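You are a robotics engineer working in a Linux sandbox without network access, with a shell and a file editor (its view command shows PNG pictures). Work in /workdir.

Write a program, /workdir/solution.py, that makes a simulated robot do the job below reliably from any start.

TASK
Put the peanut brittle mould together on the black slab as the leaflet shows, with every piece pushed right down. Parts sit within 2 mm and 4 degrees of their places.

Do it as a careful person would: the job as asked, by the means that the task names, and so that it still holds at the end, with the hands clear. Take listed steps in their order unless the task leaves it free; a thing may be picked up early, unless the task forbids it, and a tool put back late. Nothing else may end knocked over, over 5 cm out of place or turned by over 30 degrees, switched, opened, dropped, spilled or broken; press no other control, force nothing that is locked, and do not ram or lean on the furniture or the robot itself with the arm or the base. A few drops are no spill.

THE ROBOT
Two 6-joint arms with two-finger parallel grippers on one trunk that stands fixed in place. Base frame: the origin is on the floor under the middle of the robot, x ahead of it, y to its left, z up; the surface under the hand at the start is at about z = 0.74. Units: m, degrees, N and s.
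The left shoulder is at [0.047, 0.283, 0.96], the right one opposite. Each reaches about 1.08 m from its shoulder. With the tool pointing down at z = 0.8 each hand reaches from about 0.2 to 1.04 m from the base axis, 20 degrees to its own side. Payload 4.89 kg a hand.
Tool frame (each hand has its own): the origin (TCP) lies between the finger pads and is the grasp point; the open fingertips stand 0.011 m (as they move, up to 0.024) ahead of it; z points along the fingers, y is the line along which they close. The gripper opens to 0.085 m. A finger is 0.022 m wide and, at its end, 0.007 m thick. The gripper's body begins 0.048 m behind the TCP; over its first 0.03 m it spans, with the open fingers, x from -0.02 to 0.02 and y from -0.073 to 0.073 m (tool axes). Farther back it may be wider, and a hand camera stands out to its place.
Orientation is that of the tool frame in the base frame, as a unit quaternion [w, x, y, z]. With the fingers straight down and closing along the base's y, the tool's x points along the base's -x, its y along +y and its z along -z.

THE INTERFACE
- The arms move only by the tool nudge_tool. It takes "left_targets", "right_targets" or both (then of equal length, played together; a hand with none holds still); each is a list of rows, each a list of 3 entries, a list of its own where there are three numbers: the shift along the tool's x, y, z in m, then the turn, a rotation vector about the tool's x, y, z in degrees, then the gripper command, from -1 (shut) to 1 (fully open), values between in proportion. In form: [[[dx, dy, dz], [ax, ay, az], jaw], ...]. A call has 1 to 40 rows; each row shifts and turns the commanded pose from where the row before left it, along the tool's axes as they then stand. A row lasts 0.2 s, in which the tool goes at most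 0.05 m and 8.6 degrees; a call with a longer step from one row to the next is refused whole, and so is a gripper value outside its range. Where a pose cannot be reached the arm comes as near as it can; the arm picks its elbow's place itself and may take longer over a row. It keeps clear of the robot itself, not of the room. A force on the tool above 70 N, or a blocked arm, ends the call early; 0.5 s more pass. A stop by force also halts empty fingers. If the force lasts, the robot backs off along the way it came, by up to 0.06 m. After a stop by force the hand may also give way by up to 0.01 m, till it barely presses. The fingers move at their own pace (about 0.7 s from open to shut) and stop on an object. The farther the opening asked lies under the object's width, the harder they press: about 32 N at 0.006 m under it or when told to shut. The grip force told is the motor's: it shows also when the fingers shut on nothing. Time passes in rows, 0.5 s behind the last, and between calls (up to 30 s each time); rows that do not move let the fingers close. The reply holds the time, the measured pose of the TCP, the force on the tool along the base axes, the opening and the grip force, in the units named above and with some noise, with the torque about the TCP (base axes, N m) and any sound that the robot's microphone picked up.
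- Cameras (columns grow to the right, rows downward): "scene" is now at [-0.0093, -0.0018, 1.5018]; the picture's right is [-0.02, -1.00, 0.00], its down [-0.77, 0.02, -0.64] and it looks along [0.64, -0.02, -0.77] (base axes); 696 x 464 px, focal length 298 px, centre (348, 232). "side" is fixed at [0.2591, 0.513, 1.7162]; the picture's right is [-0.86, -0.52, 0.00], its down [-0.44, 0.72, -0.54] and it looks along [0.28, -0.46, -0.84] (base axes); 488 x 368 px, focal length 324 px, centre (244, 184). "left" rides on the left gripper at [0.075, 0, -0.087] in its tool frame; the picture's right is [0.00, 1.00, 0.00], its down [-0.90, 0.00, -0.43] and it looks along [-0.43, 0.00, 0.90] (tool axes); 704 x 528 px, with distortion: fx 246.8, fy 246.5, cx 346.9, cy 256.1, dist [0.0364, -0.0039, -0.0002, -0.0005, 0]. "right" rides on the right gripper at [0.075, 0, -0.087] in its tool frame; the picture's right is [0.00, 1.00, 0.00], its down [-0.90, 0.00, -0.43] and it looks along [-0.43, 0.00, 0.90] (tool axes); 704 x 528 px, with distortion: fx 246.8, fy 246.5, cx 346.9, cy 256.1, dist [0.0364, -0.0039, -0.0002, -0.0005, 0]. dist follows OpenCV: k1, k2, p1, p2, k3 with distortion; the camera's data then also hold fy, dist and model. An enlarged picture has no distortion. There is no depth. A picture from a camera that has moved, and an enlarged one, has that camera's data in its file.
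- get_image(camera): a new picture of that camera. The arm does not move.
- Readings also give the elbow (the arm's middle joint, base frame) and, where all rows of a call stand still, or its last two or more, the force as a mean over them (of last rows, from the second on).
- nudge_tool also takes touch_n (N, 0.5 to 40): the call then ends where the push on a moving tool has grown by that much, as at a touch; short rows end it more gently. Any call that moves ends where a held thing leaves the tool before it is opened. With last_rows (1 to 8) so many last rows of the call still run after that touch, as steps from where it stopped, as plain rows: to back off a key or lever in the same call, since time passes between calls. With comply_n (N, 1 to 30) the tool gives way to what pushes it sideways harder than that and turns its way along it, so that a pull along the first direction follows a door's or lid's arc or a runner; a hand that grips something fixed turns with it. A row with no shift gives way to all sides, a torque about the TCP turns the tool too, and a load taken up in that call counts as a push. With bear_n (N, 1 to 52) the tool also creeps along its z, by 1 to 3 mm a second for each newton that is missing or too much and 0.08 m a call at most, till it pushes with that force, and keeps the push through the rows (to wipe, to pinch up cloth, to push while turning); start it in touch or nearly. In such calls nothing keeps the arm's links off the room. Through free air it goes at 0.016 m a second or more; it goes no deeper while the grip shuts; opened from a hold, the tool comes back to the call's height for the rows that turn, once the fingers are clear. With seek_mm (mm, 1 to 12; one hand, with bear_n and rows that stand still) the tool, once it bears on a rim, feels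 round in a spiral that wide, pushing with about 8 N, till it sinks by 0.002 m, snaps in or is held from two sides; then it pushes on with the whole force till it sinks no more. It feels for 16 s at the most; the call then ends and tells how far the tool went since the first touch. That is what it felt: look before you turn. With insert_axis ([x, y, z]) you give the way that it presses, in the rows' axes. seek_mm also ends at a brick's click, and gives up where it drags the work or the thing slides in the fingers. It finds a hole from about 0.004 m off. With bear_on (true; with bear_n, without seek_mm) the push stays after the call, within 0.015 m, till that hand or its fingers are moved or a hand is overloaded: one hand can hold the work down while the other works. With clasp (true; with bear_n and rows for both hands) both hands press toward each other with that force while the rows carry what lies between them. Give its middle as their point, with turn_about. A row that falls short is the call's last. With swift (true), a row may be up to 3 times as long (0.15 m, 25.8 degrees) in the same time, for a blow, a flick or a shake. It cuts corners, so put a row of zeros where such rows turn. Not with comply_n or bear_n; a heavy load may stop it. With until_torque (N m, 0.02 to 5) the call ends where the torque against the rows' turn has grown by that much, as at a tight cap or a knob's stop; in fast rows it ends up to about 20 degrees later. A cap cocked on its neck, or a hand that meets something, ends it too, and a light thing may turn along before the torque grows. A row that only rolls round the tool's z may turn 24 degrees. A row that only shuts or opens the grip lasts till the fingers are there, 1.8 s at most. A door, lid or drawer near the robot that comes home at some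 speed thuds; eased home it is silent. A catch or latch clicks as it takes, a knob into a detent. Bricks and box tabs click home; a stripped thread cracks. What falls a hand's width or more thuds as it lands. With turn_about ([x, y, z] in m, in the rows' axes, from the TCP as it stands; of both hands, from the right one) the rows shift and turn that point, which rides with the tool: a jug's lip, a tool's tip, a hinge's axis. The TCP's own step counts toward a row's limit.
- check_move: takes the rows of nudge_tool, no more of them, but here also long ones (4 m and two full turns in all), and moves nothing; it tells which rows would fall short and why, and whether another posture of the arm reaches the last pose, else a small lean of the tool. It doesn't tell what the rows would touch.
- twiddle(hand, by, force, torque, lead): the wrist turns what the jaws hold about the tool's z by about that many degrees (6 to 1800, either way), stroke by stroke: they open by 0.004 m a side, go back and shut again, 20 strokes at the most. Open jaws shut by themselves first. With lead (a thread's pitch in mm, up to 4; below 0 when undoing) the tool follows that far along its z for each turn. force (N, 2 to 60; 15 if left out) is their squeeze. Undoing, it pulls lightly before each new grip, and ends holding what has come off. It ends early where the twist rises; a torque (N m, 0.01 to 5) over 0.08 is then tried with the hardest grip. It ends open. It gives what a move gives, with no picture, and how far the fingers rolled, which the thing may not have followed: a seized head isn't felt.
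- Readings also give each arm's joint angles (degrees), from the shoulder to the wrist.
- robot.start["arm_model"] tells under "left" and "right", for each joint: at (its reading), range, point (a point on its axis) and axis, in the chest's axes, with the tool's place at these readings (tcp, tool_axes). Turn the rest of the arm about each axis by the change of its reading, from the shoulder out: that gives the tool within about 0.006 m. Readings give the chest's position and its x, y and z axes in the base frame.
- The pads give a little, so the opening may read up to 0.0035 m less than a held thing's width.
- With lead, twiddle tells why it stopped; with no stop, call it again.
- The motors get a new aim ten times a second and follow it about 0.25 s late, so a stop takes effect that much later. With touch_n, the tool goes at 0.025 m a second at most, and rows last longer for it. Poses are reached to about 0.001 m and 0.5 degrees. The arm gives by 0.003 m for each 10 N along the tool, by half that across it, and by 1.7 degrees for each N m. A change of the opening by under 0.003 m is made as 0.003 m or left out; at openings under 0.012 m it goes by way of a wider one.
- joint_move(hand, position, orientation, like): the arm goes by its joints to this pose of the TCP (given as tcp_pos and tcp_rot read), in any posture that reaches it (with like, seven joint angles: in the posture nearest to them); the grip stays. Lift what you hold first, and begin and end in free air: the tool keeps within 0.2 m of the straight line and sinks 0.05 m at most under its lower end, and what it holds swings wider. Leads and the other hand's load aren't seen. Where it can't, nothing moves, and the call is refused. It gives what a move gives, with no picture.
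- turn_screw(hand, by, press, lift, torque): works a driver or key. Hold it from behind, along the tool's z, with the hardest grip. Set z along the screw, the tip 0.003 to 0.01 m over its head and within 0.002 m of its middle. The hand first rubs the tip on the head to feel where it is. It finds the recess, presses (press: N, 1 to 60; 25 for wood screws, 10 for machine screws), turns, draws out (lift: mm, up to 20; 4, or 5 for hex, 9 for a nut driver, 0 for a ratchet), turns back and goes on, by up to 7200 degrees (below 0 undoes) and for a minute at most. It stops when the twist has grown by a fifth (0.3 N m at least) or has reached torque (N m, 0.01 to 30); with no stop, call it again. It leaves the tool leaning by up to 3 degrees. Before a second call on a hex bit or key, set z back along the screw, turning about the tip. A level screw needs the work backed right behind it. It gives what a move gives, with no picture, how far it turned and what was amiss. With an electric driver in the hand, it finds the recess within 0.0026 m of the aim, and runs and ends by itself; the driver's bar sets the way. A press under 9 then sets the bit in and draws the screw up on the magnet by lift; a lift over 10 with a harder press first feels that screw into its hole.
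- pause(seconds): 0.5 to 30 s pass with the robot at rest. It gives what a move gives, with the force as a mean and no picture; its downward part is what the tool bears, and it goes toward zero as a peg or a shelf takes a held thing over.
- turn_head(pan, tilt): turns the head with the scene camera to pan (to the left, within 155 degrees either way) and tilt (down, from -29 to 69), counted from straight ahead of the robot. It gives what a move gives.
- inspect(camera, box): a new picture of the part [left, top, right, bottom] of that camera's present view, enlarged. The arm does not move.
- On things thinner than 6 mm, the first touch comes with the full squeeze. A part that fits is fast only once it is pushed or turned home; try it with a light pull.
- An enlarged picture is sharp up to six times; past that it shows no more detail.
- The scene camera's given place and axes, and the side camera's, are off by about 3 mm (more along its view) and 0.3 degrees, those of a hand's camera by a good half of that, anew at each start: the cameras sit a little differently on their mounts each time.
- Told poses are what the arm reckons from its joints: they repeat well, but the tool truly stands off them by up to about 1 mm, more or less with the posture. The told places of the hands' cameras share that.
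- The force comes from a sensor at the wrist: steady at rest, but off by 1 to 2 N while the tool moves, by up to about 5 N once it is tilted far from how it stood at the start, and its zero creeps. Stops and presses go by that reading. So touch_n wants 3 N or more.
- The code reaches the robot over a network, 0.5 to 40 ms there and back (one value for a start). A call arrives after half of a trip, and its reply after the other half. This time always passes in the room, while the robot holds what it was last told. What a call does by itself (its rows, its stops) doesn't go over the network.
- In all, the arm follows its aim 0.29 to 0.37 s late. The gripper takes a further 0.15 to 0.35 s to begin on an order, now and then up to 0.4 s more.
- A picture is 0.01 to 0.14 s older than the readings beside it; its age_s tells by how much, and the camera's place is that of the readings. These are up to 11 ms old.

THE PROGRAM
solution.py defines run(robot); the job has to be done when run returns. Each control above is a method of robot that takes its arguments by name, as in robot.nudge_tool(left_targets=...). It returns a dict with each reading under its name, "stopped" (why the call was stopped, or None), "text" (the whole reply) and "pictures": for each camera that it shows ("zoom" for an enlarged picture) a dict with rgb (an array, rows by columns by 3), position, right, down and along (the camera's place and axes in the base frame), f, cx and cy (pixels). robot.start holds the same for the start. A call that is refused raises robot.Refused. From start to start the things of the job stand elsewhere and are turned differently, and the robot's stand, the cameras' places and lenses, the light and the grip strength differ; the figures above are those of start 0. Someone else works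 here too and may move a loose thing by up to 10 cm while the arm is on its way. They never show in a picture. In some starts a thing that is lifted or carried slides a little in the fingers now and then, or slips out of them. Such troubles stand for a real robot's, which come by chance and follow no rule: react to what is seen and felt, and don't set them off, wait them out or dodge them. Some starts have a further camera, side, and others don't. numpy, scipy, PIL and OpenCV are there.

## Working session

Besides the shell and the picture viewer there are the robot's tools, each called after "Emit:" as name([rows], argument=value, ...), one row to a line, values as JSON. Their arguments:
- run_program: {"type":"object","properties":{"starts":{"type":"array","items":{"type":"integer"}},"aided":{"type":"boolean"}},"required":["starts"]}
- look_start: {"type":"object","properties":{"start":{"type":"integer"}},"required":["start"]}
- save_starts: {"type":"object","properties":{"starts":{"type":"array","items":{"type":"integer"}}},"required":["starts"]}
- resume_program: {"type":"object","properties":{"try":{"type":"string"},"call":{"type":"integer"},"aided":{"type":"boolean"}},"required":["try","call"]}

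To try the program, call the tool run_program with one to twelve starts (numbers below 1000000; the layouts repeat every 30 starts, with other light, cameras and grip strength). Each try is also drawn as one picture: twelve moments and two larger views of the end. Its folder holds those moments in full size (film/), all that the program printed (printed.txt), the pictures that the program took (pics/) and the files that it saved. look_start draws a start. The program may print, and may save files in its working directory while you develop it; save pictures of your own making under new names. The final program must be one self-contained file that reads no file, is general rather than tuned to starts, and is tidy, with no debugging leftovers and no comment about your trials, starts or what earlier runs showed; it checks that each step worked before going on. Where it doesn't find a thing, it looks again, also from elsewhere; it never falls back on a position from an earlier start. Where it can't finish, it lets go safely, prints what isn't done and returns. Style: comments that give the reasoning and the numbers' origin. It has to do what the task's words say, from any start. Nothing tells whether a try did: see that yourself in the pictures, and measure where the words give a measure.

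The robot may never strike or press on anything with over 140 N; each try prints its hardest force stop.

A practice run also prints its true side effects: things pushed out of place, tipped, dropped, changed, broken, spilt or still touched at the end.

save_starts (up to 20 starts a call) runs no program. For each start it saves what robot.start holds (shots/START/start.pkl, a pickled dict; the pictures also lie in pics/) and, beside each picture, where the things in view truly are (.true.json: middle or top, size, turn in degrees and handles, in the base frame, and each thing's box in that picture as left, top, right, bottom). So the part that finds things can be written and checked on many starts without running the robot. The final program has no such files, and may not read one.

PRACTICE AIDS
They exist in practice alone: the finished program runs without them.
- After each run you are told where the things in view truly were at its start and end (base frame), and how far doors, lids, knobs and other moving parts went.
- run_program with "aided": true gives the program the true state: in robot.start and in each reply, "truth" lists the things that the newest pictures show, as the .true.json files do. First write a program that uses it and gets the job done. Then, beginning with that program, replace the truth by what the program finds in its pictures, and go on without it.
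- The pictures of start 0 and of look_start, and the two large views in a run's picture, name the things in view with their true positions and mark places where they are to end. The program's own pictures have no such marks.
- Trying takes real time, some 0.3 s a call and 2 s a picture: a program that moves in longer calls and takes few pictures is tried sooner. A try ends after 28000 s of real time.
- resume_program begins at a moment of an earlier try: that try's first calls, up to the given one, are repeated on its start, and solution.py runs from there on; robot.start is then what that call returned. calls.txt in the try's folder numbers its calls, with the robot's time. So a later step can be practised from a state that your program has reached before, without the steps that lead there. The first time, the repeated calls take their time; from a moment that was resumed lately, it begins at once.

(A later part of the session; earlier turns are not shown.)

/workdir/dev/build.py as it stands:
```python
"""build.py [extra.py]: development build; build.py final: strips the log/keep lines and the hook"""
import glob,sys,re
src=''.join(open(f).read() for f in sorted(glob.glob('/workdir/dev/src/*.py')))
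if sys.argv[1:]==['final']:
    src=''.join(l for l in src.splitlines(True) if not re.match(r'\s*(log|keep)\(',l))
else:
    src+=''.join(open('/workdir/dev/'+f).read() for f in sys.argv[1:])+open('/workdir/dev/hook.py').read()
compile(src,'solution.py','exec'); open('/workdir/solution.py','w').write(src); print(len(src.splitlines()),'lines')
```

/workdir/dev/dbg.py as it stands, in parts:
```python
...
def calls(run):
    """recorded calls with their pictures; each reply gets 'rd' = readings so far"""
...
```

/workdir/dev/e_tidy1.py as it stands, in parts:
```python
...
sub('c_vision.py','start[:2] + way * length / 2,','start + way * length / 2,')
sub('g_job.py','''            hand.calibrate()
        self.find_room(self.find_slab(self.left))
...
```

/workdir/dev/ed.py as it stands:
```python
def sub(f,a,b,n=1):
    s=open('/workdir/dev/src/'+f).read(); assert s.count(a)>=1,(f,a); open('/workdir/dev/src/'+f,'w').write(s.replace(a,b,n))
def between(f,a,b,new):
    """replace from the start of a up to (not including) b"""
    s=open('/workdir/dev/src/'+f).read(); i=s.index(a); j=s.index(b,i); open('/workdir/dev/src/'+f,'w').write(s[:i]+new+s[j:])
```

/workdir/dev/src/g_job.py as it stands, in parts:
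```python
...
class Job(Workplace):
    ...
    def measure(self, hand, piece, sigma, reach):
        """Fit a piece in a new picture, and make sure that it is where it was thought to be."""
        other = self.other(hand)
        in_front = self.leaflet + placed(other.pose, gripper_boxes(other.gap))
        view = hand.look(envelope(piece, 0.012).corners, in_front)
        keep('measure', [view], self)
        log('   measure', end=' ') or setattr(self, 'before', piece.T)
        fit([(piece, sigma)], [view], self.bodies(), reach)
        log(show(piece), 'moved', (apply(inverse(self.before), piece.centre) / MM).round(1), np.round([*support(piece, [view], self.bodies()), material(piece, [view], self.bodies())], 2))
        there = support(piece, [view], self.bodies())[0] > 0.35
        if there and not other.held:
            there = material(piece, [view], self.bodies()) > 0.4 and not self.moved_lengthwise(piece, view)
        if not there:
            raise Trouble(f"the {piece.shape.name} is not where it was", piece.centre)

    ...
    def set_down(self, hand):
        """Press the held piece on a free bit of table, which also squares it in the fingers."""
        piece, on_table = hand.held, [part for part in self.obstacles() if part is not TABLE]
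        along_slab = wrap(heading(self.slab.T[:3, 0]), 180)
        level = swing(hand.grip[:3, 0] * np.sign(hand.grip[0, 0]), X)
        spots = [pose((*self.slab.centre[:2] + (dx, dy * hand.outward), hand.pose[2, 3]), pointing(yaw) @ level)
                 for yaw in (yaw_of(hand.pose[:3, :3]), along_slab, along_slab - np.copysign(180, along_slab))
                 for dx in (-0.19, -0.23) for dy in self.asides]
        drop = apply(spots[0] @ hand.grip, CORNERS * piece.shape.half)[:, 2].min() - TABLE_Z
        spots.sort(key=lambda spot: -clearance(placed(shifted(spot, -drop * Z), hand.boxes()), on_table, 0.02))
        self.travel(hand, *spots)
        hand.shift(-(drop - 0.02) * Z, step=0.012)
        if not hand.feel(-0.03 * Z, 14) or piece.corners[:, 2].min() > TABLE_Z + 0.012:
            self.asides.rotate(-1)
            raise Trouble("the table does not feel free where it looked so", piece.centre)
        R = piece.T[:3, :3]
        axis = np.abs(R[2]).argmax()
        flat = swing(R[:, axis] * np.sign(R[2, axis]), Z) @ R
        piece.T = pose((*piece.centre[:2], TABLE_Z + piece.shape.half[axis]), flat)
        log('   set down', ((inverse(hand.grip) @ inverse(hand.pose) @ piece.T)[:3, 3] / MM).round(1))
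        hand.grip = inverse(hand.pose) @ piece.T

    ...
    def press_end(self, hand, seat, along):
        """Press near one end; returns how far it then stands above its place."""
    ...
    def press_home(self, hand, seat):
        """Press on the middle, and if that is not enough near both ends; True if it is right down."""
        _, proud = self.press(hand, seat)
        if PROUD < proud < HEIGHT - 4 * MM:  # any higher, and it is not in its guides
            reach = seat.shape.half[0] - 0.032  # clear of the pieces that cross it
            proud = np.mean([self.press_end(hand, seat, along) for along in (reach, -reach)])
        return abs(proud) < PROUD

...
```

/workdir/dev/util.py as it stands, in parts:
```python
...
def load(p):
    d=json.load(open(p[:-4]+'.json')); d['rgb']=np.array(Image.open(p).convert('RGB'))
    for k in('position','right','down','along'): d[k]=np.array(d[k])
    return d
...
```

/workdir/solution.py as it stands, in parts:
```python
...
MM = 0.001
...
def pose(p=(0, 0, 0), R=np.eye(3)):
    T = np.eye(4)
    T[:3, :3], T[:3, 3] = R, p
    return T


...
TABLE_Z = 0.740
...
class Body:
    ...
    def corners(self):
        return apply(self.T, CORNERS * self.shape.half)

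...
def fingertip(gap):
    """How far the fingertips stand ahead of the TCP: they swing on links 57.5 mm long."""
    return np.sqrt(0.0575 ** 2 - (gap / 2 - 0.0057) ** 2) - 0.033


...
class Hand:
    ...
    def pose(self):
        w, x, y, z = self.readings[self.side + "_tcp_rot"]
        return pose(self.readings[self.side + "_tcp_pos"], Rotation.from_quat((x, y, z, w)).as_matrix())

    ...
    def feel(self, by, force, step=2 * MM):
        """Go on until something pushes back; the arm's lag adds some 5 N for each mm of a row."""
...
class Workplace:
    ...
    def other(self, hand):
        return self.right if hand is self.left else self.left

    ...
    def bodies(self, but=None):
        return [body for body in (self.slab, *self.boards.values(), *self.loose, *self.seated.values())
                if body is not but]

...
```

```bash
cd /workdir; sed -n '/\[335\]/,/\[360\]/p' runs/073_start303/log.txt | cut -c1-170; python3 - <<'E'
import pickle,numpy as np
C=pickle.load(open('runs/073_start303/calls.pkl','rb'))
for i in [*range(343,361),*range(572,582)]:
    n,k,r=C[i]
    if n!='nudge_tool': continue
    side='left' if 'left_targets' in k else 'right'
    t=min((t for t in r.get('truth',[]) if t['name']=='long divider'),key=lambda t:np.linalg.norm(np.subtract(t['centre'],r[side+'_tcp_pos'])),default=None)
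    print(i,side,len(k[side+'_targets']),k.get('touch_n'),r[side+'_tcp_pos'],r[side+'_wrist_force'],r[side+'_finger_gap'],(r['stopped'] or '')[:30],t and (t['centre'],t['tilt'],t['foot_top_z']))
E
```

```text
[335]    found long divider  [764.9 132.3 787.2] yaw   94.73 pitch  0.60 roll  81.24 11.4
[335] mould [0.76 0.85] r(0.9 0.0|0.68) r(0.4 0.0|0.71) e(0.5 0.0|0.70) e(0.6 0.0|0.73)
[335]    TRUE [0.745, 0.13] r0(0 0 0 t0) r1(-1 -0 0 t0) e2(0 1 0 t0) e3(-1 -1 0 t0) l4(0 1 15 t84)
[335] choose right long divider  [764.9 132.3 787.2] yaw   94.73 pitch  0.60 roll  81.24 cost 7.3 hold [-46.   6.   0.] [ 0. -1.  0.] 0.044 False
[337]    measure [337] long divider  [766.5 130.9 788.1] yaw   94.43 pitch -0.68 roll  81.27 moved [-1.5  0.7  1.6] [0.79 0.52 0.9 ]
[339]    measure [339] long divider  [766.6 131.1 787.4] yaw   94.47 pitch -0.71 roll  81.38 moved [ 0.1 -0.7  0. ] [0.76 0.52 0.95]
[342]    shut 0.0275 [-0.0467 -0.0004  0.0059]
[343]    weight [-0.4 -0.2  1.4]
[343] hand over right [0. 1. 0.] -0.047 yaws 180 0
[346]    measure [346] long divider  [611.7 130.  840.5] yaw -179.90 pitch -0.22 roll  44.54 moved [ 1.4 -0.7 -0.2] [0.3  0.41 0.81]
[346] TROUBLE the long divider is not where it was
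[354] TROUBLE the table does not feel free where it looked so
[359] TROUBLE the table does not feel free where it looked so
[364] TROUBLE the table does not feel free where it looked so
[369] TROUBLE the table does not feel free where it looked so
[374] TROUBLE the table does not feel free where it looked so
[379] TROUBLE the table does not feel free where it looked so
[384] TROUBLE the table does not feel free where it looked so
[389] TROUBLE the table does not feel free where it looked so
[394] TROUBLE the table does not feel free where it looked so
[399] TROUBLE the table does not feel free where it looked so
[404] TROUBLE the table does not feel free where it looked so
[409] TROUBLE the table does not feel free where it looked so
[414] TROUBLE the table does not feel free where it looked so
[419] TROUBLE the table does not feel free where it looked so
[422]       STOP t 1064.8 stopped in row 20 (right hand): the held thing left the tool; the commanded pose is now the measured one
[422] TROUBLE the long divider has slipped out of the fingers
[431]    found long divider  [546.2  38.8 741.5] yaw  108.59 pitch  0.39 roll  90.23 18.8
[431] choose left long divider  [746.  385.1 764. ] yaw    1.68 pitch -0.03 roll   0.32 cost 2.9 hold [-27.   0.  19.] [ 0.  0. -1.] 0.019 False
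[434]    measure [434] long divider  [746.  385.3 763. ] yaw    1.74 pitch  0.20 roll   0.58 moved [-0.   0.1 -0.9] [0.84 0.65 0.95]
[436]    measure [436] long divider  [745.9 385.5 763.1] yaw    1.77 pitch  0.16 roll   0.80 moved [-0.   0.2  0. ] [0.84 0.73 0.95]
[439]    shut 0.0029 [-0.0272  0.0002  0.0194]
[440]    weight [ 0.3 -0.   0.9]
[442]    line up: arm [ 2.24 -0.84 -0.54] [-0.01 -0.13 -0.21] met 0.7
[442]       in hand [0.75 0.42 0.83] [ 0.    0.06 -0.09] [0.75 0.25]
[445]    landed [  6.    7.2 -28.6] [-0.18 -0.07 -0.19] true [28, 56] 
[449]    enter [-0.1  0.1  1.5] [-0.  -0.1 -0.3] 0.4 true [26, 54] 
[454]    enter [-0.2  0.6  2. ] [ 0.  -0.2 -0.3] -0.2 true [26, 54] 
[455]    astride [  0.    0.2 -25.6] [-0.3, -0.4, 0.1] true [26, 54] 
[456]    pushed to -0.2 [-2.6, 3.0, 9.6] true [0, 28] 
[461]    pressed 4 0.1 -0.1
[464] mould [0.85 0.84] r(0.7 0.0|0.71) r(0.6 0.0|0.80) e(0.8 0.0|0.55) e(0.5 0.0|0.71) l(0.6 0.0|0.57)
[464]    TRUE [0.745, 0.13] r0(-0 0 0 t0) r1(0 -0 0 t0) e2(0 0 0 t2) e3(-1 0 0 t0) l4(-0 0 0 t1)
[464] choose right long divider  [546.2  38.8 741.5] yaw  108.59 pitch  0.39 roll  90.23 cost 10.7 hold [-12.  28.  -0.] [ 0.34 -0.94  0.  ] 0.038 True
[467]    measure [467] long divider  [547.9  38.4 739.6] yaw  108.63 pitch -0.04 roll  90.14 moved [-0.9 -1.9  1.5] [0.73 0.56 0.95]
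[469]    measure [469] long divider  [548.1  38.4 740.5] yaw  108.65 pitch -0.03 roll  90.08 moved [-0.1  0.9  0.2] [0.7  0.63 0.95]
[471]    touched, short by -3.6
[473]    shut 0.028 [-0.0013 -0.0003  0.0278]
[474]    weight [-0.   0.8  0.7]
[474] hand over right [0. 1. 0.] -0.011 yaws -157 15
[475]       STOP t 1185.2 stopped in row 17 (right hand): the held thing left the tool; the commanded pose is now the measured one
[475] TROUBLE the long divider has slipped out of the fingers
[482]    found long divider  [583.9  29.7 740.5] yaw -104.63 pitch -0.20 roll  88.49 16.6
[482]    found long divider  [642.9 100.5 755.4] yaw  -84.54 pitch  0.02 roll  14.71 6.4
[482] choose right long divider  [583.9  29.7 740.5] yaw -104.63 pitch -0.20 roll  88.49 cost 10.4 hold [-12.  27.   1.] [ 0.34 -0.94 -0.02] 0.038 True
[484]    measure [484] long divider  [586.3  29.  739.3] yaw -104.67 pitch  0.06 roll  88.49 moved [ 0.  -1.2 -2.6] [0.69 0.62 0.95]
[486]    measure [486] long divider  [586.4  29.4 740.9] yaw -104.62 pitch -0.14 roll  88.48 moved [-0.4  1.6  0.1] [0.63 0.7  0.95]
[488]    touched, short by -3.4
[489]       STOP t 1220.4 stopped in row 1 (right hand): the held thing left the tool; the commanded pose is now the measured one
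[490]    shut 0.0 [-0.0009  0.0006  0.0298]
[490] TROUBLE the fingers did not get the long divider
[499]    found long divider  [593.9  26.8 741.5] yaw -106.12 pitch -0.12 roll  88.31 16.1
[499]    found long divider  [644.3 103.1 752.3] yaw  -84.05 pitch -0.76 roll  13.29 3.4
[499] choose right long divider  [593.9  26.8 741.5] yaw -106.12 pitch -0.12 roll  88.31 cost 15.4 hold [-12.  27.   1.] [ 0.34 -0.94 -0.03] 0.038 True
[501]    measure [501] long divider  [596.8  26.2 739.3] yaw -106.12 pitch -0.02 roll  88.33 moved [-0.1 -2.2 -3. ] [0.69 0.6  0.95]
[503]    measure [503] long divider  [596.8  26.4 740.8] yaw -106.12 pitch -0.19 roll  88.39 moved [-0.3  1.6  0.1] [0.67 0.72 0.95]
[505]    touched, short by -2.7
[506]       STOP t 1261.3 stopped in row 1 (right hand): the held thing left the tool; the commanded pose is now the measured one
[507]    shut 0.0 [-0.0009 -0.0001  0.0301]
[507] TROUBLE the fingers did not get the long divider
[516]    found long divider  [596.6  26.7 741.3] yaw -101.64 pitch -0.15 roll  88.31 16.6
[516]    found long divider  [645.6  99.2 750.7] yaw  -84.51 pitch  0.05 roll  10.39 4.7
[516] choose right long divider  [596.6  26.7 741.3] yaw -101.64 pitch -0.15 roll  88.31 cost 20.3 hold [-22.  27.   1.] [ 0.34 -0.94 -0.03] 0.038 True
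[518]    measure [518] long divider  [599.3  25.5 738.9] yaw -101.65 pitch  0.05 roll  88.39 moved [ 0.7 -2.3 -3. ] [0.72 0.63 0.95]
[520]    measure [520] long divider  [599.4  25.2 740. ] yaw -101.63 pitch  0.08 roll  88.43 moved [ 0.3  1.1 -0.1] [0.73 0.68 0.95]
[522]    touched, short by -1.7
[523]       STOP t 1301.5 stopped in row 1 (right hand): the held thing left the tool; the commanded pose is now the measured one
[524]    shut 0.0 [-0.0114  0.0006  0.0348]
[524] TROUBLE the fingers did not get the long divider
[533]    found long divider  [607.4  24.3 740.4] yaw   81.68 pitch  0.29 roll -88.96 16.1
[533] choose right long divider  [607.4  24.3 740.4] yaw   81.68 pitch  0.29 roll -88.96 cost 25.2 hold [ 12. -27.   0.] [-0.34  0.94 -0.02] 0.038 True
[535]    measure [535] long divider  [610.   23.8 739.5] yaw   81.67 pitch  0.09 roll -88.90 moved [-0.2  0.9 -2.7] [0.71 0.59 0.95]
[537]    measure [537] long divider  [609.9  24.1 741. ] yaw   81.68 pitch  0.26 roll -88.82 moved [ 0.3 -1.6  0.2] [0.66 0.64 0.95]
[539]    touched, short by -3.6
[541]    shut 0.0275 [-0.0016  0.0001  0.0272]
[542]    weight [-0.3  0.3  1.4]
[542] hand over right [-0. -1. -0.] 0.011 yaws -157 15
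[543]       STOP t 1349.8 stopped in row 14 (right hand): the held thing left the tool; the commanded pose is now the measured one
[543] TROUBLE the long divider has slipped out of the fingers
[552]    found long divider  [613.9 127.  774.5] yaw   22.59 pitch 15.04 roll -90.60 16.0
[552] choose right long divider  [613.9 127.  774.5] yaw   22.59 pitch 15.04 roll -90.60 cost 7.0 hold [-46.  -6.   0.] [0. 1. 0.] 0.044 False
[554]    measure [554] long divider  [615.2 126.1 773.9] yaw   22.60 pitch 15.10 roll -90.72 moved [ 0.7  0.8 -1.3] [0.77 0.53 0.95]
[556]    measure [556] long divider  [616.7 126.4 772.8] yaw   22.59 pitch 14.86 roll -90.85 moved [ 1.1  1.5 -0.3] [0.73 0.57 0.95]
[559]    shut 0.0275 [-0.0463 -0.0001  0.0064]
[561]    hold 1 left [564] sank 0.1 [  3.1  -0.1 -44.6] 2
[565]    weight [ 0.  -0.2  1.1]
[567] hand over right [-0. -1. -0.] -0.046 yaws 0 0
[570]    measure [570] long divider  [615.1 129.9 840.3] yaw   -0.76 pitch  0.44 roll -45.31 moved [ 0.5 -0.9 -1.3] [0.37 0.34 0.89]
[572]    measure [572] long divider  [615.2 129.4 840.9] yaw   -1.50 pitch  1.20 roll -45.17 moved [ 0.1 -0.8  0. ] [0.33 0.23 0.67]
[572] TROUBLE the long divider is not where it was
[580] TROUBLE the table does not feel free where it looked so
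[585] TROUBLE the table does not feel free where it looked so
[590] TROUBLE the table does not feel free where it looked so
[595] TROUBLE the table does not feel free where it looked so
[600] TROUBLE the table does not feel free where it looked so
[605] TROUBLE the table does not feel free where it looked so
[606] TROUBLE the long divider has slipped out of the fingers
[615]    found long divider  [ 559.6 -169.7  752.7] yaw   95.46 pitch -0.08 roll  -4.39 7.3
[615]    found long divider  [642.6  65.1 760.7] yaw   95.17 pitch -0.46 roll -17.86 4.2
[615]    found long divider  [ 561.8 -170.9  767.7] yaw   95.50 pitch  0.14 roll  -4.53 3.8
[615] choose right long divider  [ 559.6 -169.7  752.7] yaw   95.46 pitch -0.08 roll  -4.39 cost 4.0 hold [27.  0. 19.] [ 0.  0. -1.] 0.019 False
[617]    measure [617] long divider  [ 562.  -168.2  752.8] yaw   95.45 pitch -0.02 roll  -4.74 moved [ 1.2 -2.5 -0.1] [0.8  0.54 0.95]
[619]    measure [619] long divider  [ 562.  -167.8  752.8] yaw   95.47 pitch  0.01 roll  -4.76 moved [ 0.5 -0.1  0. ] [0.77 0.67 0.95]
[622]    shut 0.0029 [-0.0275 -0.0003  0.0186]
[623]    weight [ 0.7 -0.8  0.6]
[625]    line up: arm [-0.44 -1.58 -0.64] [0.25 0.11 0.14] met 0.67
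[625]       in hand [-6.    0.09  0.14] [-0.    0.01 -0.09] [0.76 0.04]
[625]    MISS -6.1 end 1 both False
[629]    landed [  6.7   6.9 -23.4] [ 0.16 -0.3  -0.26] true [21, 56] 
[630]    astride [ -0.3   2.4 -23. ] [9.2, 2.9, -2.4] true [21, 56] 
[631]    pushed to 12.5 true [14, 42] 
[636]    pressed 5 13.0 13.0
[639]    pressed 5 12.9 13.1
[642]    pressed 5 13.0 13.1
[646]    pressed 5 13.1 13.0
[649]    pressed 5 13.3 12.9
[652]    pressed 5 13.0 13.0
[657]    steered 3 0.0029 1.0 [-2.  -4.1 -9.3]
[662]    pressed 5 12.9 12.8
[665]    pressed 5 13.1 13.0
[668]    pressed 5 13.1 12.8
[673]    steered 5 0.0029 0.8 [-1.8 -3.9 -8.4]
[678]    pressed 5 13.1 13.1
[681]    pressed 5 13.2 12.8
[684]    pressed 5 13.1 12.9
[685] TROUBLE no way for the right arm to [0.72 0.22 0.85]
[690] slab slab          [742.6 131.3 749. ] yaw  -84.58 pitch  0.00 roll  -0.00 [0.75 0.73]
[696] mould [0.74 0.84] r(0.9 0.0|0.67) r(0.5 0.0|0.72) e(0.8 0.0|0.67) e(0.8 0.0|0.75) l(0.6 0.0|0.55) l(1.7 0.0|0.33)
[696]    TRUE [0.745, 0.131] r0(0 0 0 t0) r1(-0 -0 0 t0) e2(1 1 0 t1) e3(-0 -1 0 t0) l4(0 0 0 t1) l5(-7 -0 14 t180)
[697] real 2812 cpu 73 sim 1754.1
343 right 4 None [0.7692, 0.0847, 0.8157] [0.8, -0.2, -1.1] 0.0275  ([0.766, 0.132, 0.809], 84, [0.806, 0.812])
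344 right 16 None [0.6598, 0.1256, 0.8452] [-0.7, 1.6, 0.5] 0.0275  ([0.612, 0.13, 0.841], 48, [0.829, 0.853])
345 left 13 None [0.6127, 0.2274, 0.9394] [1.2, -1.1, 1.0] 0.0851  ([0.611, 0.131, 0.841], 48, [0.829, 0.853])
347 left 1 None [0.6127, 0.2274, 0.9395] [1.3, -1.0, 0.6] 0.0851  ([0.611, 0.131, 0.841], 48, [0.829, 0.853])
348 left 7 None [0.6129, 0.2763, 0.9896] [1.2, -1.7, 0.7] 0.0851  ([0.611, 0.131, 0.841], 48, [0.829, 0.853])
349 right 2 None [0.6591, 0.1262, 0.8648] [-0.3, 0.2, -0.2] 0.0275  ([0.612, 0.131, 0.861], 48, [0.849, 0.873])
350 right 27 None [0.4189, -0.3686, 0.8601] [0.2, 0.4, -0.4] 0.0275  ([0.467, -0.369, 0.854], 93, [0.85, 0.859])
351 left 10 None [0.4198, 0.4915, 1.0698] [-0.1, -0.5, 0.0] 0.0851  ([0.746, 0.384, 0.764], 0, [0.75, 0.778])
352 right 19 None [0.5519, 0.0811, 0.8605] [0.6, -0.8, -0.8] 0.0275  ([0.556, 0.034, 0.854], 93, [0.851, 0.858])
353 right 11 None [0.5521, 0.0805, 0.7684] [0.3, -0.7, -0.7] 0.0275  ([0.557, 0.033, 0.762], 93, [0.759, 0.765])
354 right 16 14 [0.5523, 0.0807, 0.7636] [0.1, 0.5, 1.1] 0.0275 stopped in row 8 (right hand): ([0.557, 0.033, 0.757], 93, [0.754, 0.761])
355 right 8 None [0.5522, 0.0797, 0.8125] [0.3, -0.4, -0.3] 0.0275  ([0.557, 0.033, 0.806], 93, [0.803, 0.81])
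356 right 19 None [0.4191, -0.3692, 0.8596] [0.6, 0.1, -0.1] 0.0275  ([0.467, -0.37, 0.854], 93, [0.849, 0.858])
357 right 16 None [0.5508, -0.0189, 0.8603] [-0.1, -0.3, -0.4] 0.0275  ([0.556, -0.066, 0.854], 93, [0.851, 0.856])
358 right 11 None [0.5512, -0.0187, 0.7692] [1.0, -0.2, 0.7] 0.0275  ([0.556, -0.066, 0.762], 93, [0.76, 0.765])
359 right 16 14 [0.551, -0.0186, 0.7636] [0.5, -0.5, 1.5] 0.0275 stopped in row 8 (right hand): ([0.556, -0.066, 0.757], 93, [0.754, 0.76])
360 right 8 None [0.551, -0.0186, 0.8133] [0.4, -0.4, -1.0] 0.0275  ([0.556, -0.066, 0.807], 93, [0.804, 0.81])
573 left 1 None [0.6156, 0.1703, 0.8798] [1.6, -1.0, 0.9] 0.0211  ([0.615, 0.131, 0.842], 50, [0.831, 0.853])
574 left 7 None [0.6155, 0.2198, 0.9289] [1.7, -1.7, 0.7] 0.0211  ([0.614, 0.131, 0.842], 50, [0.831, 0.853])
575 right 2 None [0.5684, 0.1274, 0.8649] [-1.3, 0.9, 0.1] 0.0275  ([0.614, 0.131, 0.862], 50, [0.851, 0.873])
576 right 21 None [0.4199, -0.3679, 0.859] [1.5, -0.8, -0.7] 0.0275  ([0.466, -0.367, 0.854], 98, [0.85, 0.859])
577 left 12 None [0.4216, 0.4936, 1.0689] [-0.2, -0.6, 0.5] 0.0211  ([0.766, 0.132, 0.772], 1, [0.758, 0.787])
578 right 22 None [0.5545, 0.1826, 0.8575] [0.8, -0.2, -0.9] 0.0275  ([0.559, 0.137, 0.853], 98, [0.85, 0.857])
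579 right 11 None [0.554, 0.1824, 0.7674] [0.7, -1.2, -1.1] 0.0275  ([0.559, 0.137, 0.763], 98, [0.759, 0.767])
580 right 16 14 [0.5543, 0.1825, 0.7635] [0.2, -0.6, 1.2] 0.0275 stopped in row 7 (right hand): ([0.559, 0.137, 0.759], 98, [0.755, 0.763])
581 right 8 None [0.5542, 0.1823, 0.8128] [1.1, -0.4, -1.3] 0.0275  ([0.559, 0.137, 0.809], 98, [0.805, 0.812])
```

Emit:
save_starts(starts=[0])

```text
shots/0: start.pkl, pics/000_scene.true.json, pics/000_right.true.json, pics/000_left.true.json, pics/000_side.true.json
```

```bash
cd /workdir/dev; python3 - <<'E'
from ed import sub
sub('g_job.py','''        if not hand.feel(-0.03 * Z, 14) or piece.corners[:, 2].min() > TABLE_Z + 0.012:
''','''        landed = hand.feel(-0.03 * Z, 14)
        on_tips = hand.pose[2, 3] - fingertip(hand.gap) < TABLE_Z + 2.5 * MM  # they may stand under a flat piece
        if not landed or not (on_tips or piece.corners[:, 2].min() < TABLE_Z + 0.012):
''')
sub('g_job.py','''            proud = np.mean([self.press_end(hand, seat, along) for along in (reach, -reach)])
''','''            with contextlib.suppress(Trouble):  # with an end out of reach, the middle's height counts
                proud = np.mean([self.press_end(hand, seat, along) for along in (reach, -reach)])
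''')
sub('g_job.py','''self.bodies())[0] > 0.35
''','''self.bodies())[0] > (0.25 if other.held else 0.35)  # held, it is felt too
''')
E
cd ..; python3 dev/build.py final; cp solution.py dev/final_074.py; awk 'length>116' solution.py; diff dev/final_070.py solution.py
```

```text
2037 lines
1521c1521
<         there = support(piece, [view], self.bodies())[0] > 0.35
---
>         there = support(piece, [view], self.bodies())[0] > (0.25 if other.held else 0.35)  # held, it is felt too
1587c1587
<         if blocked or (hand.load - unloaded)[0, 2] > 3:  # the heaviest piece weighs 1.5 N, a board 2.9
---
>         if blocked or np.linalg.norm((hand.load - unloaded)[0]) > 3:  # the heaviest piece weighs 1.5 N, a board 2.9
1614c1614,1616
<         if not hand.feel(-0.03 * Z, 14) or piece.corners[:, 2].min() > TABLE_Z + 0.012:
---
>         landed = hand.feel(-0.03 * Z, 14)
>         on_tips = hand.pose[2, 3] - fingertip(hand.gap) < TABLE_Z + 2.5 * MM  # they may stand under a flat piece
>         if not landed or not (on_tips or piece.corners[:, 2].min() < TABLE_Z + 0.012):
1820a1823,1844
>     def steer(self, hand, seat, along, proud, width):
>         """Grip a long divider's end that stands astride the wall, and sway it into its slot."""
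>         place = self.slab.T @ seat.T
>         over = apply(place, (along, 0, HEIGHT / 2 + proud + fingertip(0) + 0.02))
>         yaw = wrap(heading(place[:3, 0]), 180)
>         hand.opening = 0.03  # it was felt by fingertips 22 mm wide
>         self.travel(hand, *(pose(over, pointing(yaw + more)) for more in (0, 180)), rest=3)
>         if not hand.feel(-0.032 * Z, 4):
>             hand.set_opening(0)  # that brings it over the slot, but for the arm's error and give
>             hand.play([hand.pose @ pose(np.array([0, width * part, 5]) * MM) for part in SWAY], rest=2)  # some 15 N
>             hand.set_opening(0.016)
>         hand.shift(0.035 * Z)
> 
>     def press_end(self, hand, seat, along):
>         """Press near one end; returns how far it then stands above its place."""
>         _, proud = self.press(hand, seat, along)
>         for width in (3, 5):
>             if seat.shape is LONG and proud > HEIGHT / 4:  # beside its slot it is half its height too high
>                 self.steer(hand, seat, 0.9 * along, proud, width)
>                 _, proud = self.press(hand, seat, along)
>         return proud
> 
1826c1850,1851
<             proud = np.mean([self.press(hand, seat, along)[1] for along in (reach, -reach)])
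---
>             with contextlib.suppress(Trouble):  # with an end out of reach, the middle's height counts
>                 proud = np.mean([self.press_end(hand, seat, along) for along in (reach, -reach)])
1928c1953,1954
<             if aside < 3.5 * MM and above < 0.022 and self.press_home(hand, seat):  # it stood in its guides
---
>             in_guides = aside < (8 if seat.shape is LONG else 3.5) * MM and above < 0.022
>             if in_guides and self.press_home(hand, seat):
```

Emit:
run_program(starts=[260,261,262,263,264,265,266,267,268,269])

```text
start 260: the program ran to its end; ended at 1305 s after 566 calls; force stops 0; side effects: none; picture: runs/075_start260/film.png
truly, at the start (base frame, m): stone slab middle [0.596, 0.027, 0.759], turned -98.0 degrees; grooved rail middle [0.544, 0.408, 0.764], turned -15.0 degrees; grooved rail middle [0.608, 0.336, 0.764], turned 179.0 degrees; long divider middle [0.607, 0.288, 0.764], turned -1.0 degrees; long divider middle [0.606, 0.244, 0.764], turned -1.0 degrees; end wall middle [0.493, -0.445, 0.763], turned -94.0 degrees; end wall middle [0.557, -0.492, 0.759], turned 123.0 degrees; short divider middle [0.575, -0.175, 0.764], turned 0.0 degrees; short divider middle [0.575, -0.214, 0.764], turned 0.0 degrees; short divider middle [0.575, -0.253, 0.764], turned 0.0 degrees; short divider middle [0.575, -0.292, 0.764], turned 0.0 degrees; short divider middle [0.575, -0.331, 0.764], turned 0.0 degrees; divider board middle [0.575, -0.295, 0.75], turned -90.0 degrees; rail board middle [0.608, 0.318, 0.75], turned -91.0 degrees; leaflet middle [0.87, 0.03, 0.873], turned -90.0 degrees
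truly, at the end (base frame, m): stone slab middle [0.598, 0.027, 0.759], turned -97.0 degrees; grooved rail middle [0.525, 0.037, 0.772], turned 83.0 degrees; grooved rail middle [0.671, 0.017, 0.772], turned -97.0 degrees; long divider middle [0.578, 0.03, 0.772], turned 83.0 degrees; long divider middle [0.619, 0.024, 0.772], turned 83.0 degrees; end wall middle [0.612, 0.134, 0.772], turned 172.0 degrees; end wall middle [0.584, -0.08, 0.772], turned 172.0 degrees; short divider middle [0.608, 0.096, 0.772], turned -8.0 degrees; short divider middle [0.589, -0.042, 0.772], turned 173.0 degrees; short divider middle [0.603, 0.062, 0.772], turned -8.0 degrees; short divider middle [0.599, 0.027, 0.772], turned -8.0 degrees; short divider middle [0.594, -0.007, 0.772], turned -8.0 degrees; rail board middle [0.608, 0.319, 0.75], turned -91.0 degrees; napkin middle [0.357, -0.679, 0.755], its own corners [[0.382, -0.654, 0.74], [0.426, -0.714, 0.759], [0.369, -0.81, 0.741], [0.245, -0.589, 0.741]], 38% lying open; divider board middle [0.575, -0.295, 0.75], turned -90.0 degrees

start 261: the program ran to its end; ended at 1402 s after 617 calls; force stops 0; side effects: none; picture: runs/075_start261/film.png
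truly, at the start (base frame, m): stone slab middle [0.547, 0.085, 0.759], turned -92.0 degrees; grooved rail middle [0.616, 0.517, 0.759], turned 158.0 degrees; grooved rail middle [0.585, 0.391, 0.764], turned 177.0 degrees; long divider middle [0.583, 0.343, 0.764], turned -3.0 degrees; long divider middle [0.581, 0.299, 0.764], turned -3.0 degrees; end wall middle [0.563, -0.463, 0.754], turned -125.0 degrees; end wall middle [0.67, -0.371, 0.745], turned -92.0 degrees; short divider middle [0.591, -0.114, 0.764], turned -5.0 degrees; short divider middle [0.588, -0.153, 0.764], turned -5.0 degrees; short divider middle [0.584, -0.192, 0.764], turned -5.0 degrees; short divider middle [0.58, -0.23, 0.764], turned -5.0 degrees; short divider middle [0.577, -0.269, 0.764], turned -5.0 degrees; divider board middle [0.58, -0.233, 0.75], turned -95.0 degrees; rail board middle [0.584, 0.373, 0.75], turned -93.0 degrees; leaflet middle [0.861, 0.107, 0.873], turned -88.0 degrees
truly, at the end (base frame, m): stone slab middle [0.549, 0.085, 0.759], turned -92.0 degrees; grooved rail middle [0.476, 0.088, 0.772], turned 87.0 degrees; grooved rail middle [0.622, 0.082, 0.772], turned -92.0 degrees; long divider middle [0.529, 0.086, 0.772], turned 88.0 degrees; long divider middle [0.571, 0.084, 0.772], turned 87.0 degrees; end wall middle [0.554, 0.193, 0.772], turned 177.0 degrees; end wall middle [0.545, -0.023, 0.772], turned -3.0 degrees; short divider middle [0.553, 0.155, 0.772], turned -3.0 degrees; short divider middle [0.551, 0.12, 0.772], turned -3.0 degrees; short divider middle [0.55, 0.085, 0.772], turned -2.0 degrees; short divider middle [0.549, 0.05, 0.772], turned -2.0 degrees; short divider middle [0.547, 0.015, 0.772], turned -2.0 degrees; rail board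 middle [0.584, 0.373, 0.75], turned -93.0 degrees; napkin middle [0.356, -0.629, 0.755], its own corners [[0.382, -0.604, 0.74], [0.426, -0.664, 0.759], [0.368, -0.76, 0.741], [0.245, -0.539, 0.741]], 38% lying open; divider board middle [0.58, -0.232, 0.75], turned -96.0 degrees

start 262: the program ran to its end; ended at 1231 s after 553 calls; force stops 0; side effects: none; picture: runs/075_start262/film.png
truly, at the start (base frame, m): stone slab middle [0.66, 0.078, 0.759], turned -85.0 degrees; grooved rail middle [0.685, 0.532, 0.754], turned -3.0 degrees; grooved rail middle [0.678, 0.385, 0.764], turned -175.0 degrees; long divider middle [0.682, 0.337, 0.764], turned 5.0 degrees; long divider middle [0.686, 0.293, 0.764], turned 5.0 degrees; end wall middle [0.561, -0.38, 0.745], turned 84.0 degrees; end wall middle [0.64, -0.421, 0.761], turned -84.0 degrees; short divider middle [0.675, -0.125, 0.764], turned 0.0 degrees; short divider middle [0.675, -0.164, 0.764], turned 0.0 degrees; short divider middle [0.675, -0.203, 0.764], turned 0.0 degrees; short divider middle [0.675, -0.242, 0.764], turned 0.0 degrees; short divider middle [0.675, -0.281, 0.764], turned 0.0 degrees; divider board middle [0.675, -0.245, 0.75], turned -90.0 degrees; rail board middle [0.679, 0.367, 0.75], turned -85.0 degrees; napkin middle [0.457, -0.629, 0.755], its own corners [[0.482, -0.604, 0.74], [0.526, -0.664, 0.759], [0.469, -0.76, 0.741], [0.345, -0.539, 0.741]], 38% lying open
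truly, at the end (base frame, m): stone slab middle [0.661, 0.078, 0.759], turned -85.0 degrees; grooved rail middle [0.588, 0.072, 0.772], turned 95.0 degrees; grooved rail middle [0.734, 0.085, 0.772], turned -85.0 degrees; long divider middle [0.641, 0.077, 0.772], turned -85.0 degrees; long divider middle [0.682, 0.081, 0.772], turned -85.0 degrees; end wall middle [0.67, -0.029, 0.772], turned 5.0 degrees; end wall middle [0.652, 0.186, 0.772], turned 5.0 degrees; short divider middle [0.655, 0.148, 0.772], turned 5.0 degrees; short divider middle [0.658, 0.113, 0.772], turned 5.0 degrees; short divider middle [0.661, 0.078, 0.772], turned 5.0 degrees; short divider middle [0.664, 0.044, 0.772], turned 5.0 degrees; short divider middle [0.668, 0.009, 0.772], turned 5.0 degrees; napkin middle [0.457, -0.629, 0.755], its own corners [[0.482, -0.604, 0.74], [0.526, -0.664, 0.759], [0.469, -0.76, 0.741], [0.345, -0.539, 0.741]], 38% lying open; rail board middle [0.679, 0.367, 0.75], turned -85.0 degrees; divider board middle [0.675, -0.246, 0.75], turned -90.0 degrees

start 263: the program ran to its end; ended at 1365 s after 598 calls; force stops 0; side effects: none; picture: runs/075_start263/film.png
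truly, at the start (base frame, m): stone slab middle [0.648, 0.149, 0.759], turned -90.0 degrees; grooved rail middle [0.725, 0.536, 0.763], turned 7.0 degrees; grooved rail middle [0.635, 0.452, 0.764], turned 177.0 degrees; long divider middle [0.633, 0.404, 0.764], turned -3.0 degrees; long divider middle [0.631, 0.36, 0.764], turned -3.0 degrees; end wall middle [0.745, -0.211, 0.754], turned 68.0 degrees; end wall middle [0.558, -0.371, 0.759], turned 32.0 degrees; short divider middle [0.625, -0.075, 0.764], turned 0.0 degrees; short divider middle [0.625, -0.114, 0.764], turned 0.0 degrees; short divider middle [0.625, -0.153, 0.764], turned 0.0 degrees; short divider middle [0.625, -0.192, 0.764], turned 0.0 degrees; short divider middle [0.625, -0.231, 0.764], turned 0.0 degrees; divider board middle [0.625, -0.195, 0.75], turned -90.0 degrees; rail board middle [0.635, 0.434, 0.75], turned -93.0 degrees; leaflet middle [0.907, 0.146, 0.873], turned -92.0 degrees
truly, at the end (base frame, m): stone slab middle [0.649, 0.15, 0.759], turned -90.0 degrees; grooved rail middle [0.577, 0.15, 0.772], turned 90.0 degrees; grooved rail middle [0.723, 0.15, 0.772], turned -90.0 degrees; long divider middle [0.629, 0.15, 0.772], turned 90.0 degrees; long divider middle [0.671, 0.15, 0.772], turned -90.0 degrees; end wall middle [0.65, 0.258, 0.772], turned 0.0 degrees; end wall middle [0.65, 0.042, 0.772], turned 0.0 degrees; short divider middle [0.65, 0.22, 0.772], turned 0.0 degrees; short divider middle [0.65, 0.185, 0.772], turned 0.0 degrees; short divider middle [0.65, 0.15, 0.772], turned 0.0 degrees; short divider middle [0.65, 0.115, 0.772], turned 0.0 degrees; short divider middle [0.65, 0.08, 0.772], turned 0.0 degrees; napkin middle [0.406, -0.579, 0.755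], its own corners [[0.432, -0.554, 0.74], [0.476, -0.614, 0.759], [0.418, -0.71, 0.741], [0.295, -0.489, 0.741]], 38% lying open; rail board middle [0.635, 0.434, 0.75], turned -93.0 degrees; divider board middle [0.625, -0.195, 0.75], turned -90.0 degrees

start 264: the program ran to its end; ended at 1318 s after 569 calls; force stops 0; side effects: none; picture: runs/075_start264/film.png
truly, at the start (base frame, m): stone slab middle [0.591, 0.188, 0.759], turned -85.0 degrees; grooved rail middle [0.553, 0.607, 0.76], turned 151.0 degrees; grooved rail middle [0.589, 0.485, 0.764], turned 179.0 degrees; long divider middle [0.588, 0.437, 0.764], turned -1.0 degrees; long divider middle [0.587, 0.393, 0.764], turned -1.0 degrees; end wall middle [0.53, 0.008, 0.754], turned 3.0 degrees; end wall middle [0.625, -0.332, 0.754], turned -178.0 degrees; short divider middle [0.575, -0.025, 0.764], turned 0.0 degrees; short divider middle [0.575, -0.064, 0.764], turned 0.0 degrees; short divider middle [0.575, -0.103, 0.764], turned 0.0 degrees; short divider middle [0.575, -0.142, 0.764], turned 0.0 degrees; short divider middle [0.575, -0.181, 0.764], turned 0.0 degrees; divider board middle [0.575, -0.145, 0.75], turned -90.0 degrees; rail board middle [0.589, 0.467, 0.75], turned -91.0 degrees; leaflet middle [0.87, 0.18, 0.873], turned -90.0 degrees
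truly, at the end (base frame, m): stone slab middle [0.593, 0.188, 0.759], turned -85.0 degrees; grooved rail middle [0.521, 0.183, 0.772], turned 95.0 degrees; grooved rail middle [0.666, 0.195, 0.772], turned -85.0 degrees; long divider middle [0.573, 0.187, 0.772], turned -85.0 degrees; long divider middle [0.615, 0.19, 0.772], turned -85.0 degrees; end wall middle [0.585, 0.296, 0.772], turned 5.0 degrees; end wall middle [0.602, 0.081, 0.772], turned -175.0 degrees; short divider middle [0.588, 0.258, 0.772], turned 5.0 degrees; short divider middle [0.591, 0.224, 0.772], turned 5.0 degrees; short divider middle [0.594, 0.189, 0.772], turned 5.0 degrees; short divider middle [0.597, 0.154, 0.772], turned 5.0 degrees; short divider middle [0.6, 0.119, 0.772], turned 5.0 degrees; rail board middle [0.589, 0.467, 0.75], turned -91.0 degrees; napkin middle [0.356, -0.529, 0.755], its own corners [[0.382, -0.504, 0.74], [0.426, -0.564, 0.759], [0.368, -0.66, 0.741], [0.245, -0.439, 0.741]], 38% lying open; divider board middle [0.575, -0.144, 0.75], turned -90.0 degrees

start 265: the program ran to its end; ended at 1289 s after 576 calls; force stops 1, the hardest at 70 N; side effects: none; picture: runs/075_start265/film.png
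truly, at the start (base frame, m): stone slab middle [0.663, -0.016, 0.759], turned -97.0 degrees; grooved rail middle [0.695, 0.436, 0.76], turned 55.0 degrees; grooved rail middle [0.694, 0.294, 0.764], turned -175.0 degrees; long divider middle [0.698, 0.246, 0.764], turned 5.0 degrees; long divider middle [0.702, 0.202, 0.764], turned 5.0 degrees; end wall middle [0.692, -0.558, 0.754], turned -92.0 degrees; end wall middle [0.638, -0.505, 0.762], turned -110.0 degrees; short divider middle [0.667, -0.222, 0.764], turned 2.0 degrees; short divider middle [0.669, -0.261, 0.764], turned 2.0 degrees; short divider middle [0.67, -0.3, 0.764], turned 2.0 degrees; short divider middle [0.671, -0.339, 0.764], turned 2.0 degrees; short divider middle [0.673, -0.378, 0.764], turned 2.0 degrees; divider board middle [0.671, -0.342, 0.75], turned -88.0 degrees; rail board middle [0.696, 0.276, 0.75], turned -85.0 degrees; napkin middle [0.456, -0.729, 0.755], its own corners [[0.482, -0.704, 0.74], [0.526, -0.764, 0.759], [0.468, -0.86, 0.741], [0.345, -0.639, 0.741]], 38% lying open
truly, at the end (base frame, m): stone slab middle [0.665, -0.016, 0.759], turned -97.0 degrees; grooved rail middle [0.593, -0.007, 0.772], turned 83.0 degrees; grooved rail middle [0.737, -0.025, 0.772], turned -97.0 degrees; long divider middle [0.644, -0.014, 0.772], turned 83.0 degrees; long divider middle [0.686, -0.019, 0.772], turned 83.0 degrees; end wall middle [0.652, -0.123, 0.772], turned 173.0 degrees; end wall middle [0.678, 0.091, 0.772], turned 173.0 degrees; short divider middle [0.674, 0.054, 0.772], turned -7.0 degrees; short divider middle [0.669, 0.019, 0.772], turned -7.0 degrees; short divider middle [0.665, -0.016, 0.772], turned -7.0 degrees; short divider middle [0.661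, -0.051, 0.772], turned -7.0 degrees; short divider middle [0.657, -0.085, 0.772], turned -7.0 degrees; napkin middle [0.456, -0.729, 0.755], its own corners [[0.482, -0.704, 0.74], [0.526, -0.764, 0.759], [0.468, -0.86, 0.741], [0.345, -0.639, 0.741]], 38% lying open; rail board middle [0.696, 0.276, 0.75], turned -85.0 degrees; divider board middle [0.671, -0.341, 0.75], turned -88.0 degrees

start 266: the program ran to its end; ended at 1597 s after 682 calls; force stops 0; side effects: none; picture: runs/075_start266/film.png
truly, at the start (base frame, m): stone slab middle [0.635, 0.126, 0.759], turned -92.0 degrees; grooved rail middle [0.746, 0.552, 0.751], turned -177.0 degrees; grooved rail middle [0.688, 0.446, 0.764], turned 178.0 degrees; long divider middle [0.687, 0.398, 0.764], turned -2.0 degrees; long divider middle [0.685, 0.354, 0.764], turned -2.0 degrees; end wall middle [0.775, -0.276, 0.754], turned -98.0 degrees; end wall middle [0.597, -0.349, 0.754], turned 175.0 degrees; short divider middle [0.675, -0.075, 0.764], turned 0.0 degrees; short divider middle [0.675, -0.114, 0.764], turned 0.0 degrees; short divider middle [0.675, -0.153, 0.764], turned 0.0 degrees; short divider middle [0.675, -0.192, 0.764], turned 0.0 degrees; short divider middle [0.675, -0.231, 0.764], turned 0.0 degrees; rail board middle [0.687, 0.428, 0.75], turned -92.0 degrees; divider board middle [0.675, -0.195, 0.75], turned -90.0 degrees
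truly, at the end (base frame, m): stone slab middle [0.638, 0.127, 0.759], turned -92.0 degrees; grooved rail middle [0.565, 0.129, 0.772], turned -92.0 degrees; grooved rail middle [0.712, 0.125, 0.772], turned -92.0 degrees; long divider middle [0.618, 0.128, 0.772], turned 88.0 degrees; long divider middle [0.66, 0.126, 0.772], turned 88.0 degrees; end wall middle [0.635, 0.019, 0.772], turned 178.0 degrees; end wall middle [0.642, 0.235, 0.772], turned 178.0 degrees; short divider middle [0.641, 0.197, 0.772], turned -2.0 degrees; short divider middle [0.64, 0.162, 0.772], turned -2.0 degrees; short divider middle [0.639, 0.127, 0.772], turned -2.0 degrees; short divider middle [0.638, 0.092, 0.772], turned -2.0 degrees; short divider middle [0.637, 0.057, 0.772], turned -2.0 degrees; napkin middle [0.456, -0.579, 0.755], its own corners [[0.482, -0.554, 0.74], [0.526, -0.614, 0.759], [0.468, -0.71, 0.741], [0.345, -0.489, 0.741]], 38% lying open; rail board middle [0.687, 0.428, 0.75], turned -92.0 degrees; divider board middle [0.675, -0.195, 0.75], turned -90.0 degrees

start 267: the program ran to its end; ended at 1293 s after 578 calls; force stops 0; side effects: none; picture: runs/075_start267/film.png
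truly, at the start (base frame, m): stone slab middle [0.561, 0.085, 0.759], turned -95.0 degrees; grooved rail middle [0.615, 0.521, 0.76], turned 147.0 degrees; grooved rail middle [0.598, 0.395, 0.764], turned 178.0 degrees; long divider middle [0.597, 0.347, 0.764], turned -2.0 degrees; long divider middle [0.595, 0.303, 0.764], turned -2.0 degrees; end wall middle [0.667, -0.409, 0.762], turned 104.0 degrees; end wall middle [0.53, -0.41, 0.761], turned 132.0 degrees; short divider middle [0.594, -0.126, 0.764], turned 0.0 degrees; short divider middle [0.593, -0.165, 0.764], turned 0.0 degrees; short divider middle [0.593, -0.204, 0.764], turned 0.0 degrees; short divider middle [0.593, -0.243, 0.764], turned 0.0 degrees; short divider middle [0.592, -0.282, 0.764], turned 0.0 degrees; divider board middle [0.593, -0.246, 0.75], turned -90.0 degrees; rail board middle [0.598, 0.377, 0.75], turned -92.0 degrees
truly, at the end (base frame, m): stone slab middle [0.563, 0.086, 0.759], turned -95.0 degrees; grooved rail middle [0.49, 0.093, 0.772], turned 85.0 degrees; grooved rail middle [0.636, 0.08, 0.772], turned -95.0 degrees; long divider middle [0.543, 0.088, 0.772], turned 85.0 degrees; long divider middle [0.585, 0.084, 0.772], turned 85.0 degrees; end wall middle [0.554, -0.021, 0.772], turned 175.0 degrees; end wall middle [0.573, 0.194, 0.772], turned 175.0 degrees; short divider middle [0.57, 0.156, 0.772], turned -5.0 degrees; short divider middle [0.567, 0.121, 0.772], turned -5.0 degrees; short divider middle [0.564, 0.086, 0.772], turned -5.0 degrees; short divider middle [0.561, 0.051, 0.772], turned -5.0 degrees; short divider middle [0.558, 0.016, 0.772], turned -5.0 degrees; rail board middle [0.598, 0.378, 0.75], turned -92.0 degrees; napkin middle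 [0.357, -0.629, 0.755], its own corners [[0.382, -0.604, 0.74], [0.426, -0.664, 0.759], [0.369, -0.76, 0.741], [0.245, -0.539, 0.741]], 38% lying open; divider board middle [0.593, -0.246, 0.75], turned -90.0 degrees

start 268: the program ran to its end; ended at 1245 s after 553 calls; force stops 0; side effects: none; picture: runs/075_start268/film.png
truly, at the start (base frame, m): stone slab middle [0.565, -0.029, 0.759], turned -94.0 degrees; grooved rail middle [0.654, 0.4, 0.761], turned -34.0 degrees; grooved rail middle [0.593, 0.289, 0.764], turned 179.0 degrees; long divider middle [0.592, 0.241, 0.764], turned -1.0 degrees; long divider middle [0.591, 0.197, 0.764], turned -1.0 degrees; end wall middle [0.541, -0.53, 0.76], turned 79.0 degrees; end wall middle [0.464, -0.277, 0.745], turned 91.0 degrees; short divider middle [0.575, -0.225, 0.764], turned 0.0 degrees; short divider middle [0.575, -0.264, 0.764], turned 0.0 degrees; short divider middle [0.575, -0.303, 0.764], turned 0.0 degrees; short divider middle [0.575, -0.342, 0.764], turned 0.0 degrees; short divider middle [0.575, -0.381, 0.764], turned 0.0 degrees; divider board middle [0.575, -0.345, 0.75], turned -90.0 degrees; rail board middle [0.593, 0.271, 0.75], turned -91.0 degrees; leaflet middle [0.87, -0.021, 0.873], turned -90.0 degrees
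truly, at the end (base frame, m): stone slab middle [0.567, -0.029, 0.759], turned -94.0 degrees; grooved rail middle [0.494, -0.024, 0.772], turned 86.0 degrees; grooved rail middle [0.64, -0.034, 0.772], turned -94.0 degrees; long divider middle [0.546, -0.028, 0.772], turned 86.0 degrees; long divider middle [0.588, -0.031, 0.772], turned 86.0 degrees; end wall middle [0.574, 0.078, 0.772], turned -4.0 degrees; end wall middle [0.559, -0.137, 0.772], turned -4.0 degrees; short divider middle [0.572, 0.04, 0.772], turned -4.0 degrees; short divider middle [0.569, 0.005, 0.772], turned -4.0 degrees; short divider middle [0.567, -0.029, 0.772], turned -4.0 degrees; short divider middle [0.565, -0.064, 0.772], turned -4.0 degrees; short divider middle [0.562, -0.099, 0.772], turned -4.0 degrees; rail board middle [0.593, 0.272, 0.75], turned -91.0 degrees; napkin middle [0.356, -0.729, 0.755], its own corners [[0.382, -0.704, 0.74], [0.426, -0.764, 0.759], [0.368, -0.86, 0.741], [0.245, -0.639, 0.741]], 38% lying open; divider board middle [0.575, -0.337, 0.75], turned -90.0 degrees

start 269: the program ran to its end; ended at 1183 s after 526 calls; force stops 0; side effects: none; picture: runs/075_start269/film.png
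truly, at the start (base frame, m): stone slab middle [0.668, -0.01, 0.759], turned -90.0 degrees; grooved rail middle [0.711, 0.415, 0.76], turned -169.0 degrees; grooved rail middle [0.688, 0.304, 0.764], turned 170.0 degrees; long divider middle [0.68, 0.257, 0.764], turned -10.0 degrees; long divider middle [0.673, 0.213, 0.764], turned -10.0 degrees; end wall middle [0.709, -0.558, 0.754], turned -9.0 degrees; end wall middle [0.729, -0.508, 0.745], turned -170.0 degrees; short divider middle [0.675, -0.227, 0.764], turned -1.0 degrees; short divider middle [0.675, -0.266, 0.764], turned -1.0 degrees; short divider middle [0.674, -0.305, 0.764], turned -1.0 degrees; short divider middle [0.674, -0.344, 0.764], turned -1.0 degrees; short divider middle [0.673, -0.383, 0.764], turned -1.0 degrees; divider board middle [0.674, -0.347, 0.75], turned -91.0 degrees; rail board middle [0.685, 0.286, 0.75], turned -100.0 degrees; napkin middle [0.457, -0.729, 0.755], its own corners [[0.482, -0.704, 0.74], [0.526, -0.764, 0.759], [0.469, -0.86, 0.741], [0.345, -0.639, 0.741]], 38% lying open; leaflet middle [0.967, -0.017, 0.873], turned -91.0 degrees
truly, at the end (base frame, m): stone slab middle [0.67, -0.01, 0.759], turned -90.0 degrees; grooved rail middle [0.597, -0.01, 0.772], turned 90.0 degrees; grooved rail middle [0.743, -0.01, 0.772], turned -90.0 degrees; long divider middle [0.649, -0.01, 0.772], turned 90.0 degrees; long divider middle [0.691, -0.01, 0.772], turned 90.0 degrees; end wall middle [0.67, 0.098, 0.772], turned 0.0 degrees; end wall middle [0.671, -0.118, 0.772], turned 0.0 degrees; short divider middle [0.67, 0.06, 0.772], turned 0.0 degrees; short divider middle [0.67, 0.025, 0.772], turned 0.0 degrees; short divider middle [0.67, -0.01, 0.772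], turned 0.0 degrees; short divider middle [0.67, -0.045, 0.772], turned 0.0 degrees; short divider middle [0.67, -0.08, 0.772], turned 0.0 degrees; napkin middle [0.457, -0.729, 0.755], its own corners [[0.482, -0.704, 0.74], [0.526, -0.764, 0.759], [0.469, -0.86, 0.741], [0.345, -0.639, 0.741]], 38% lying open; rail board middle [0.685, 0.288, 0.75], turned -100.0 degrees; divider board middle [0.674, -0.346, 0.75], turned -91.0 degrees
```

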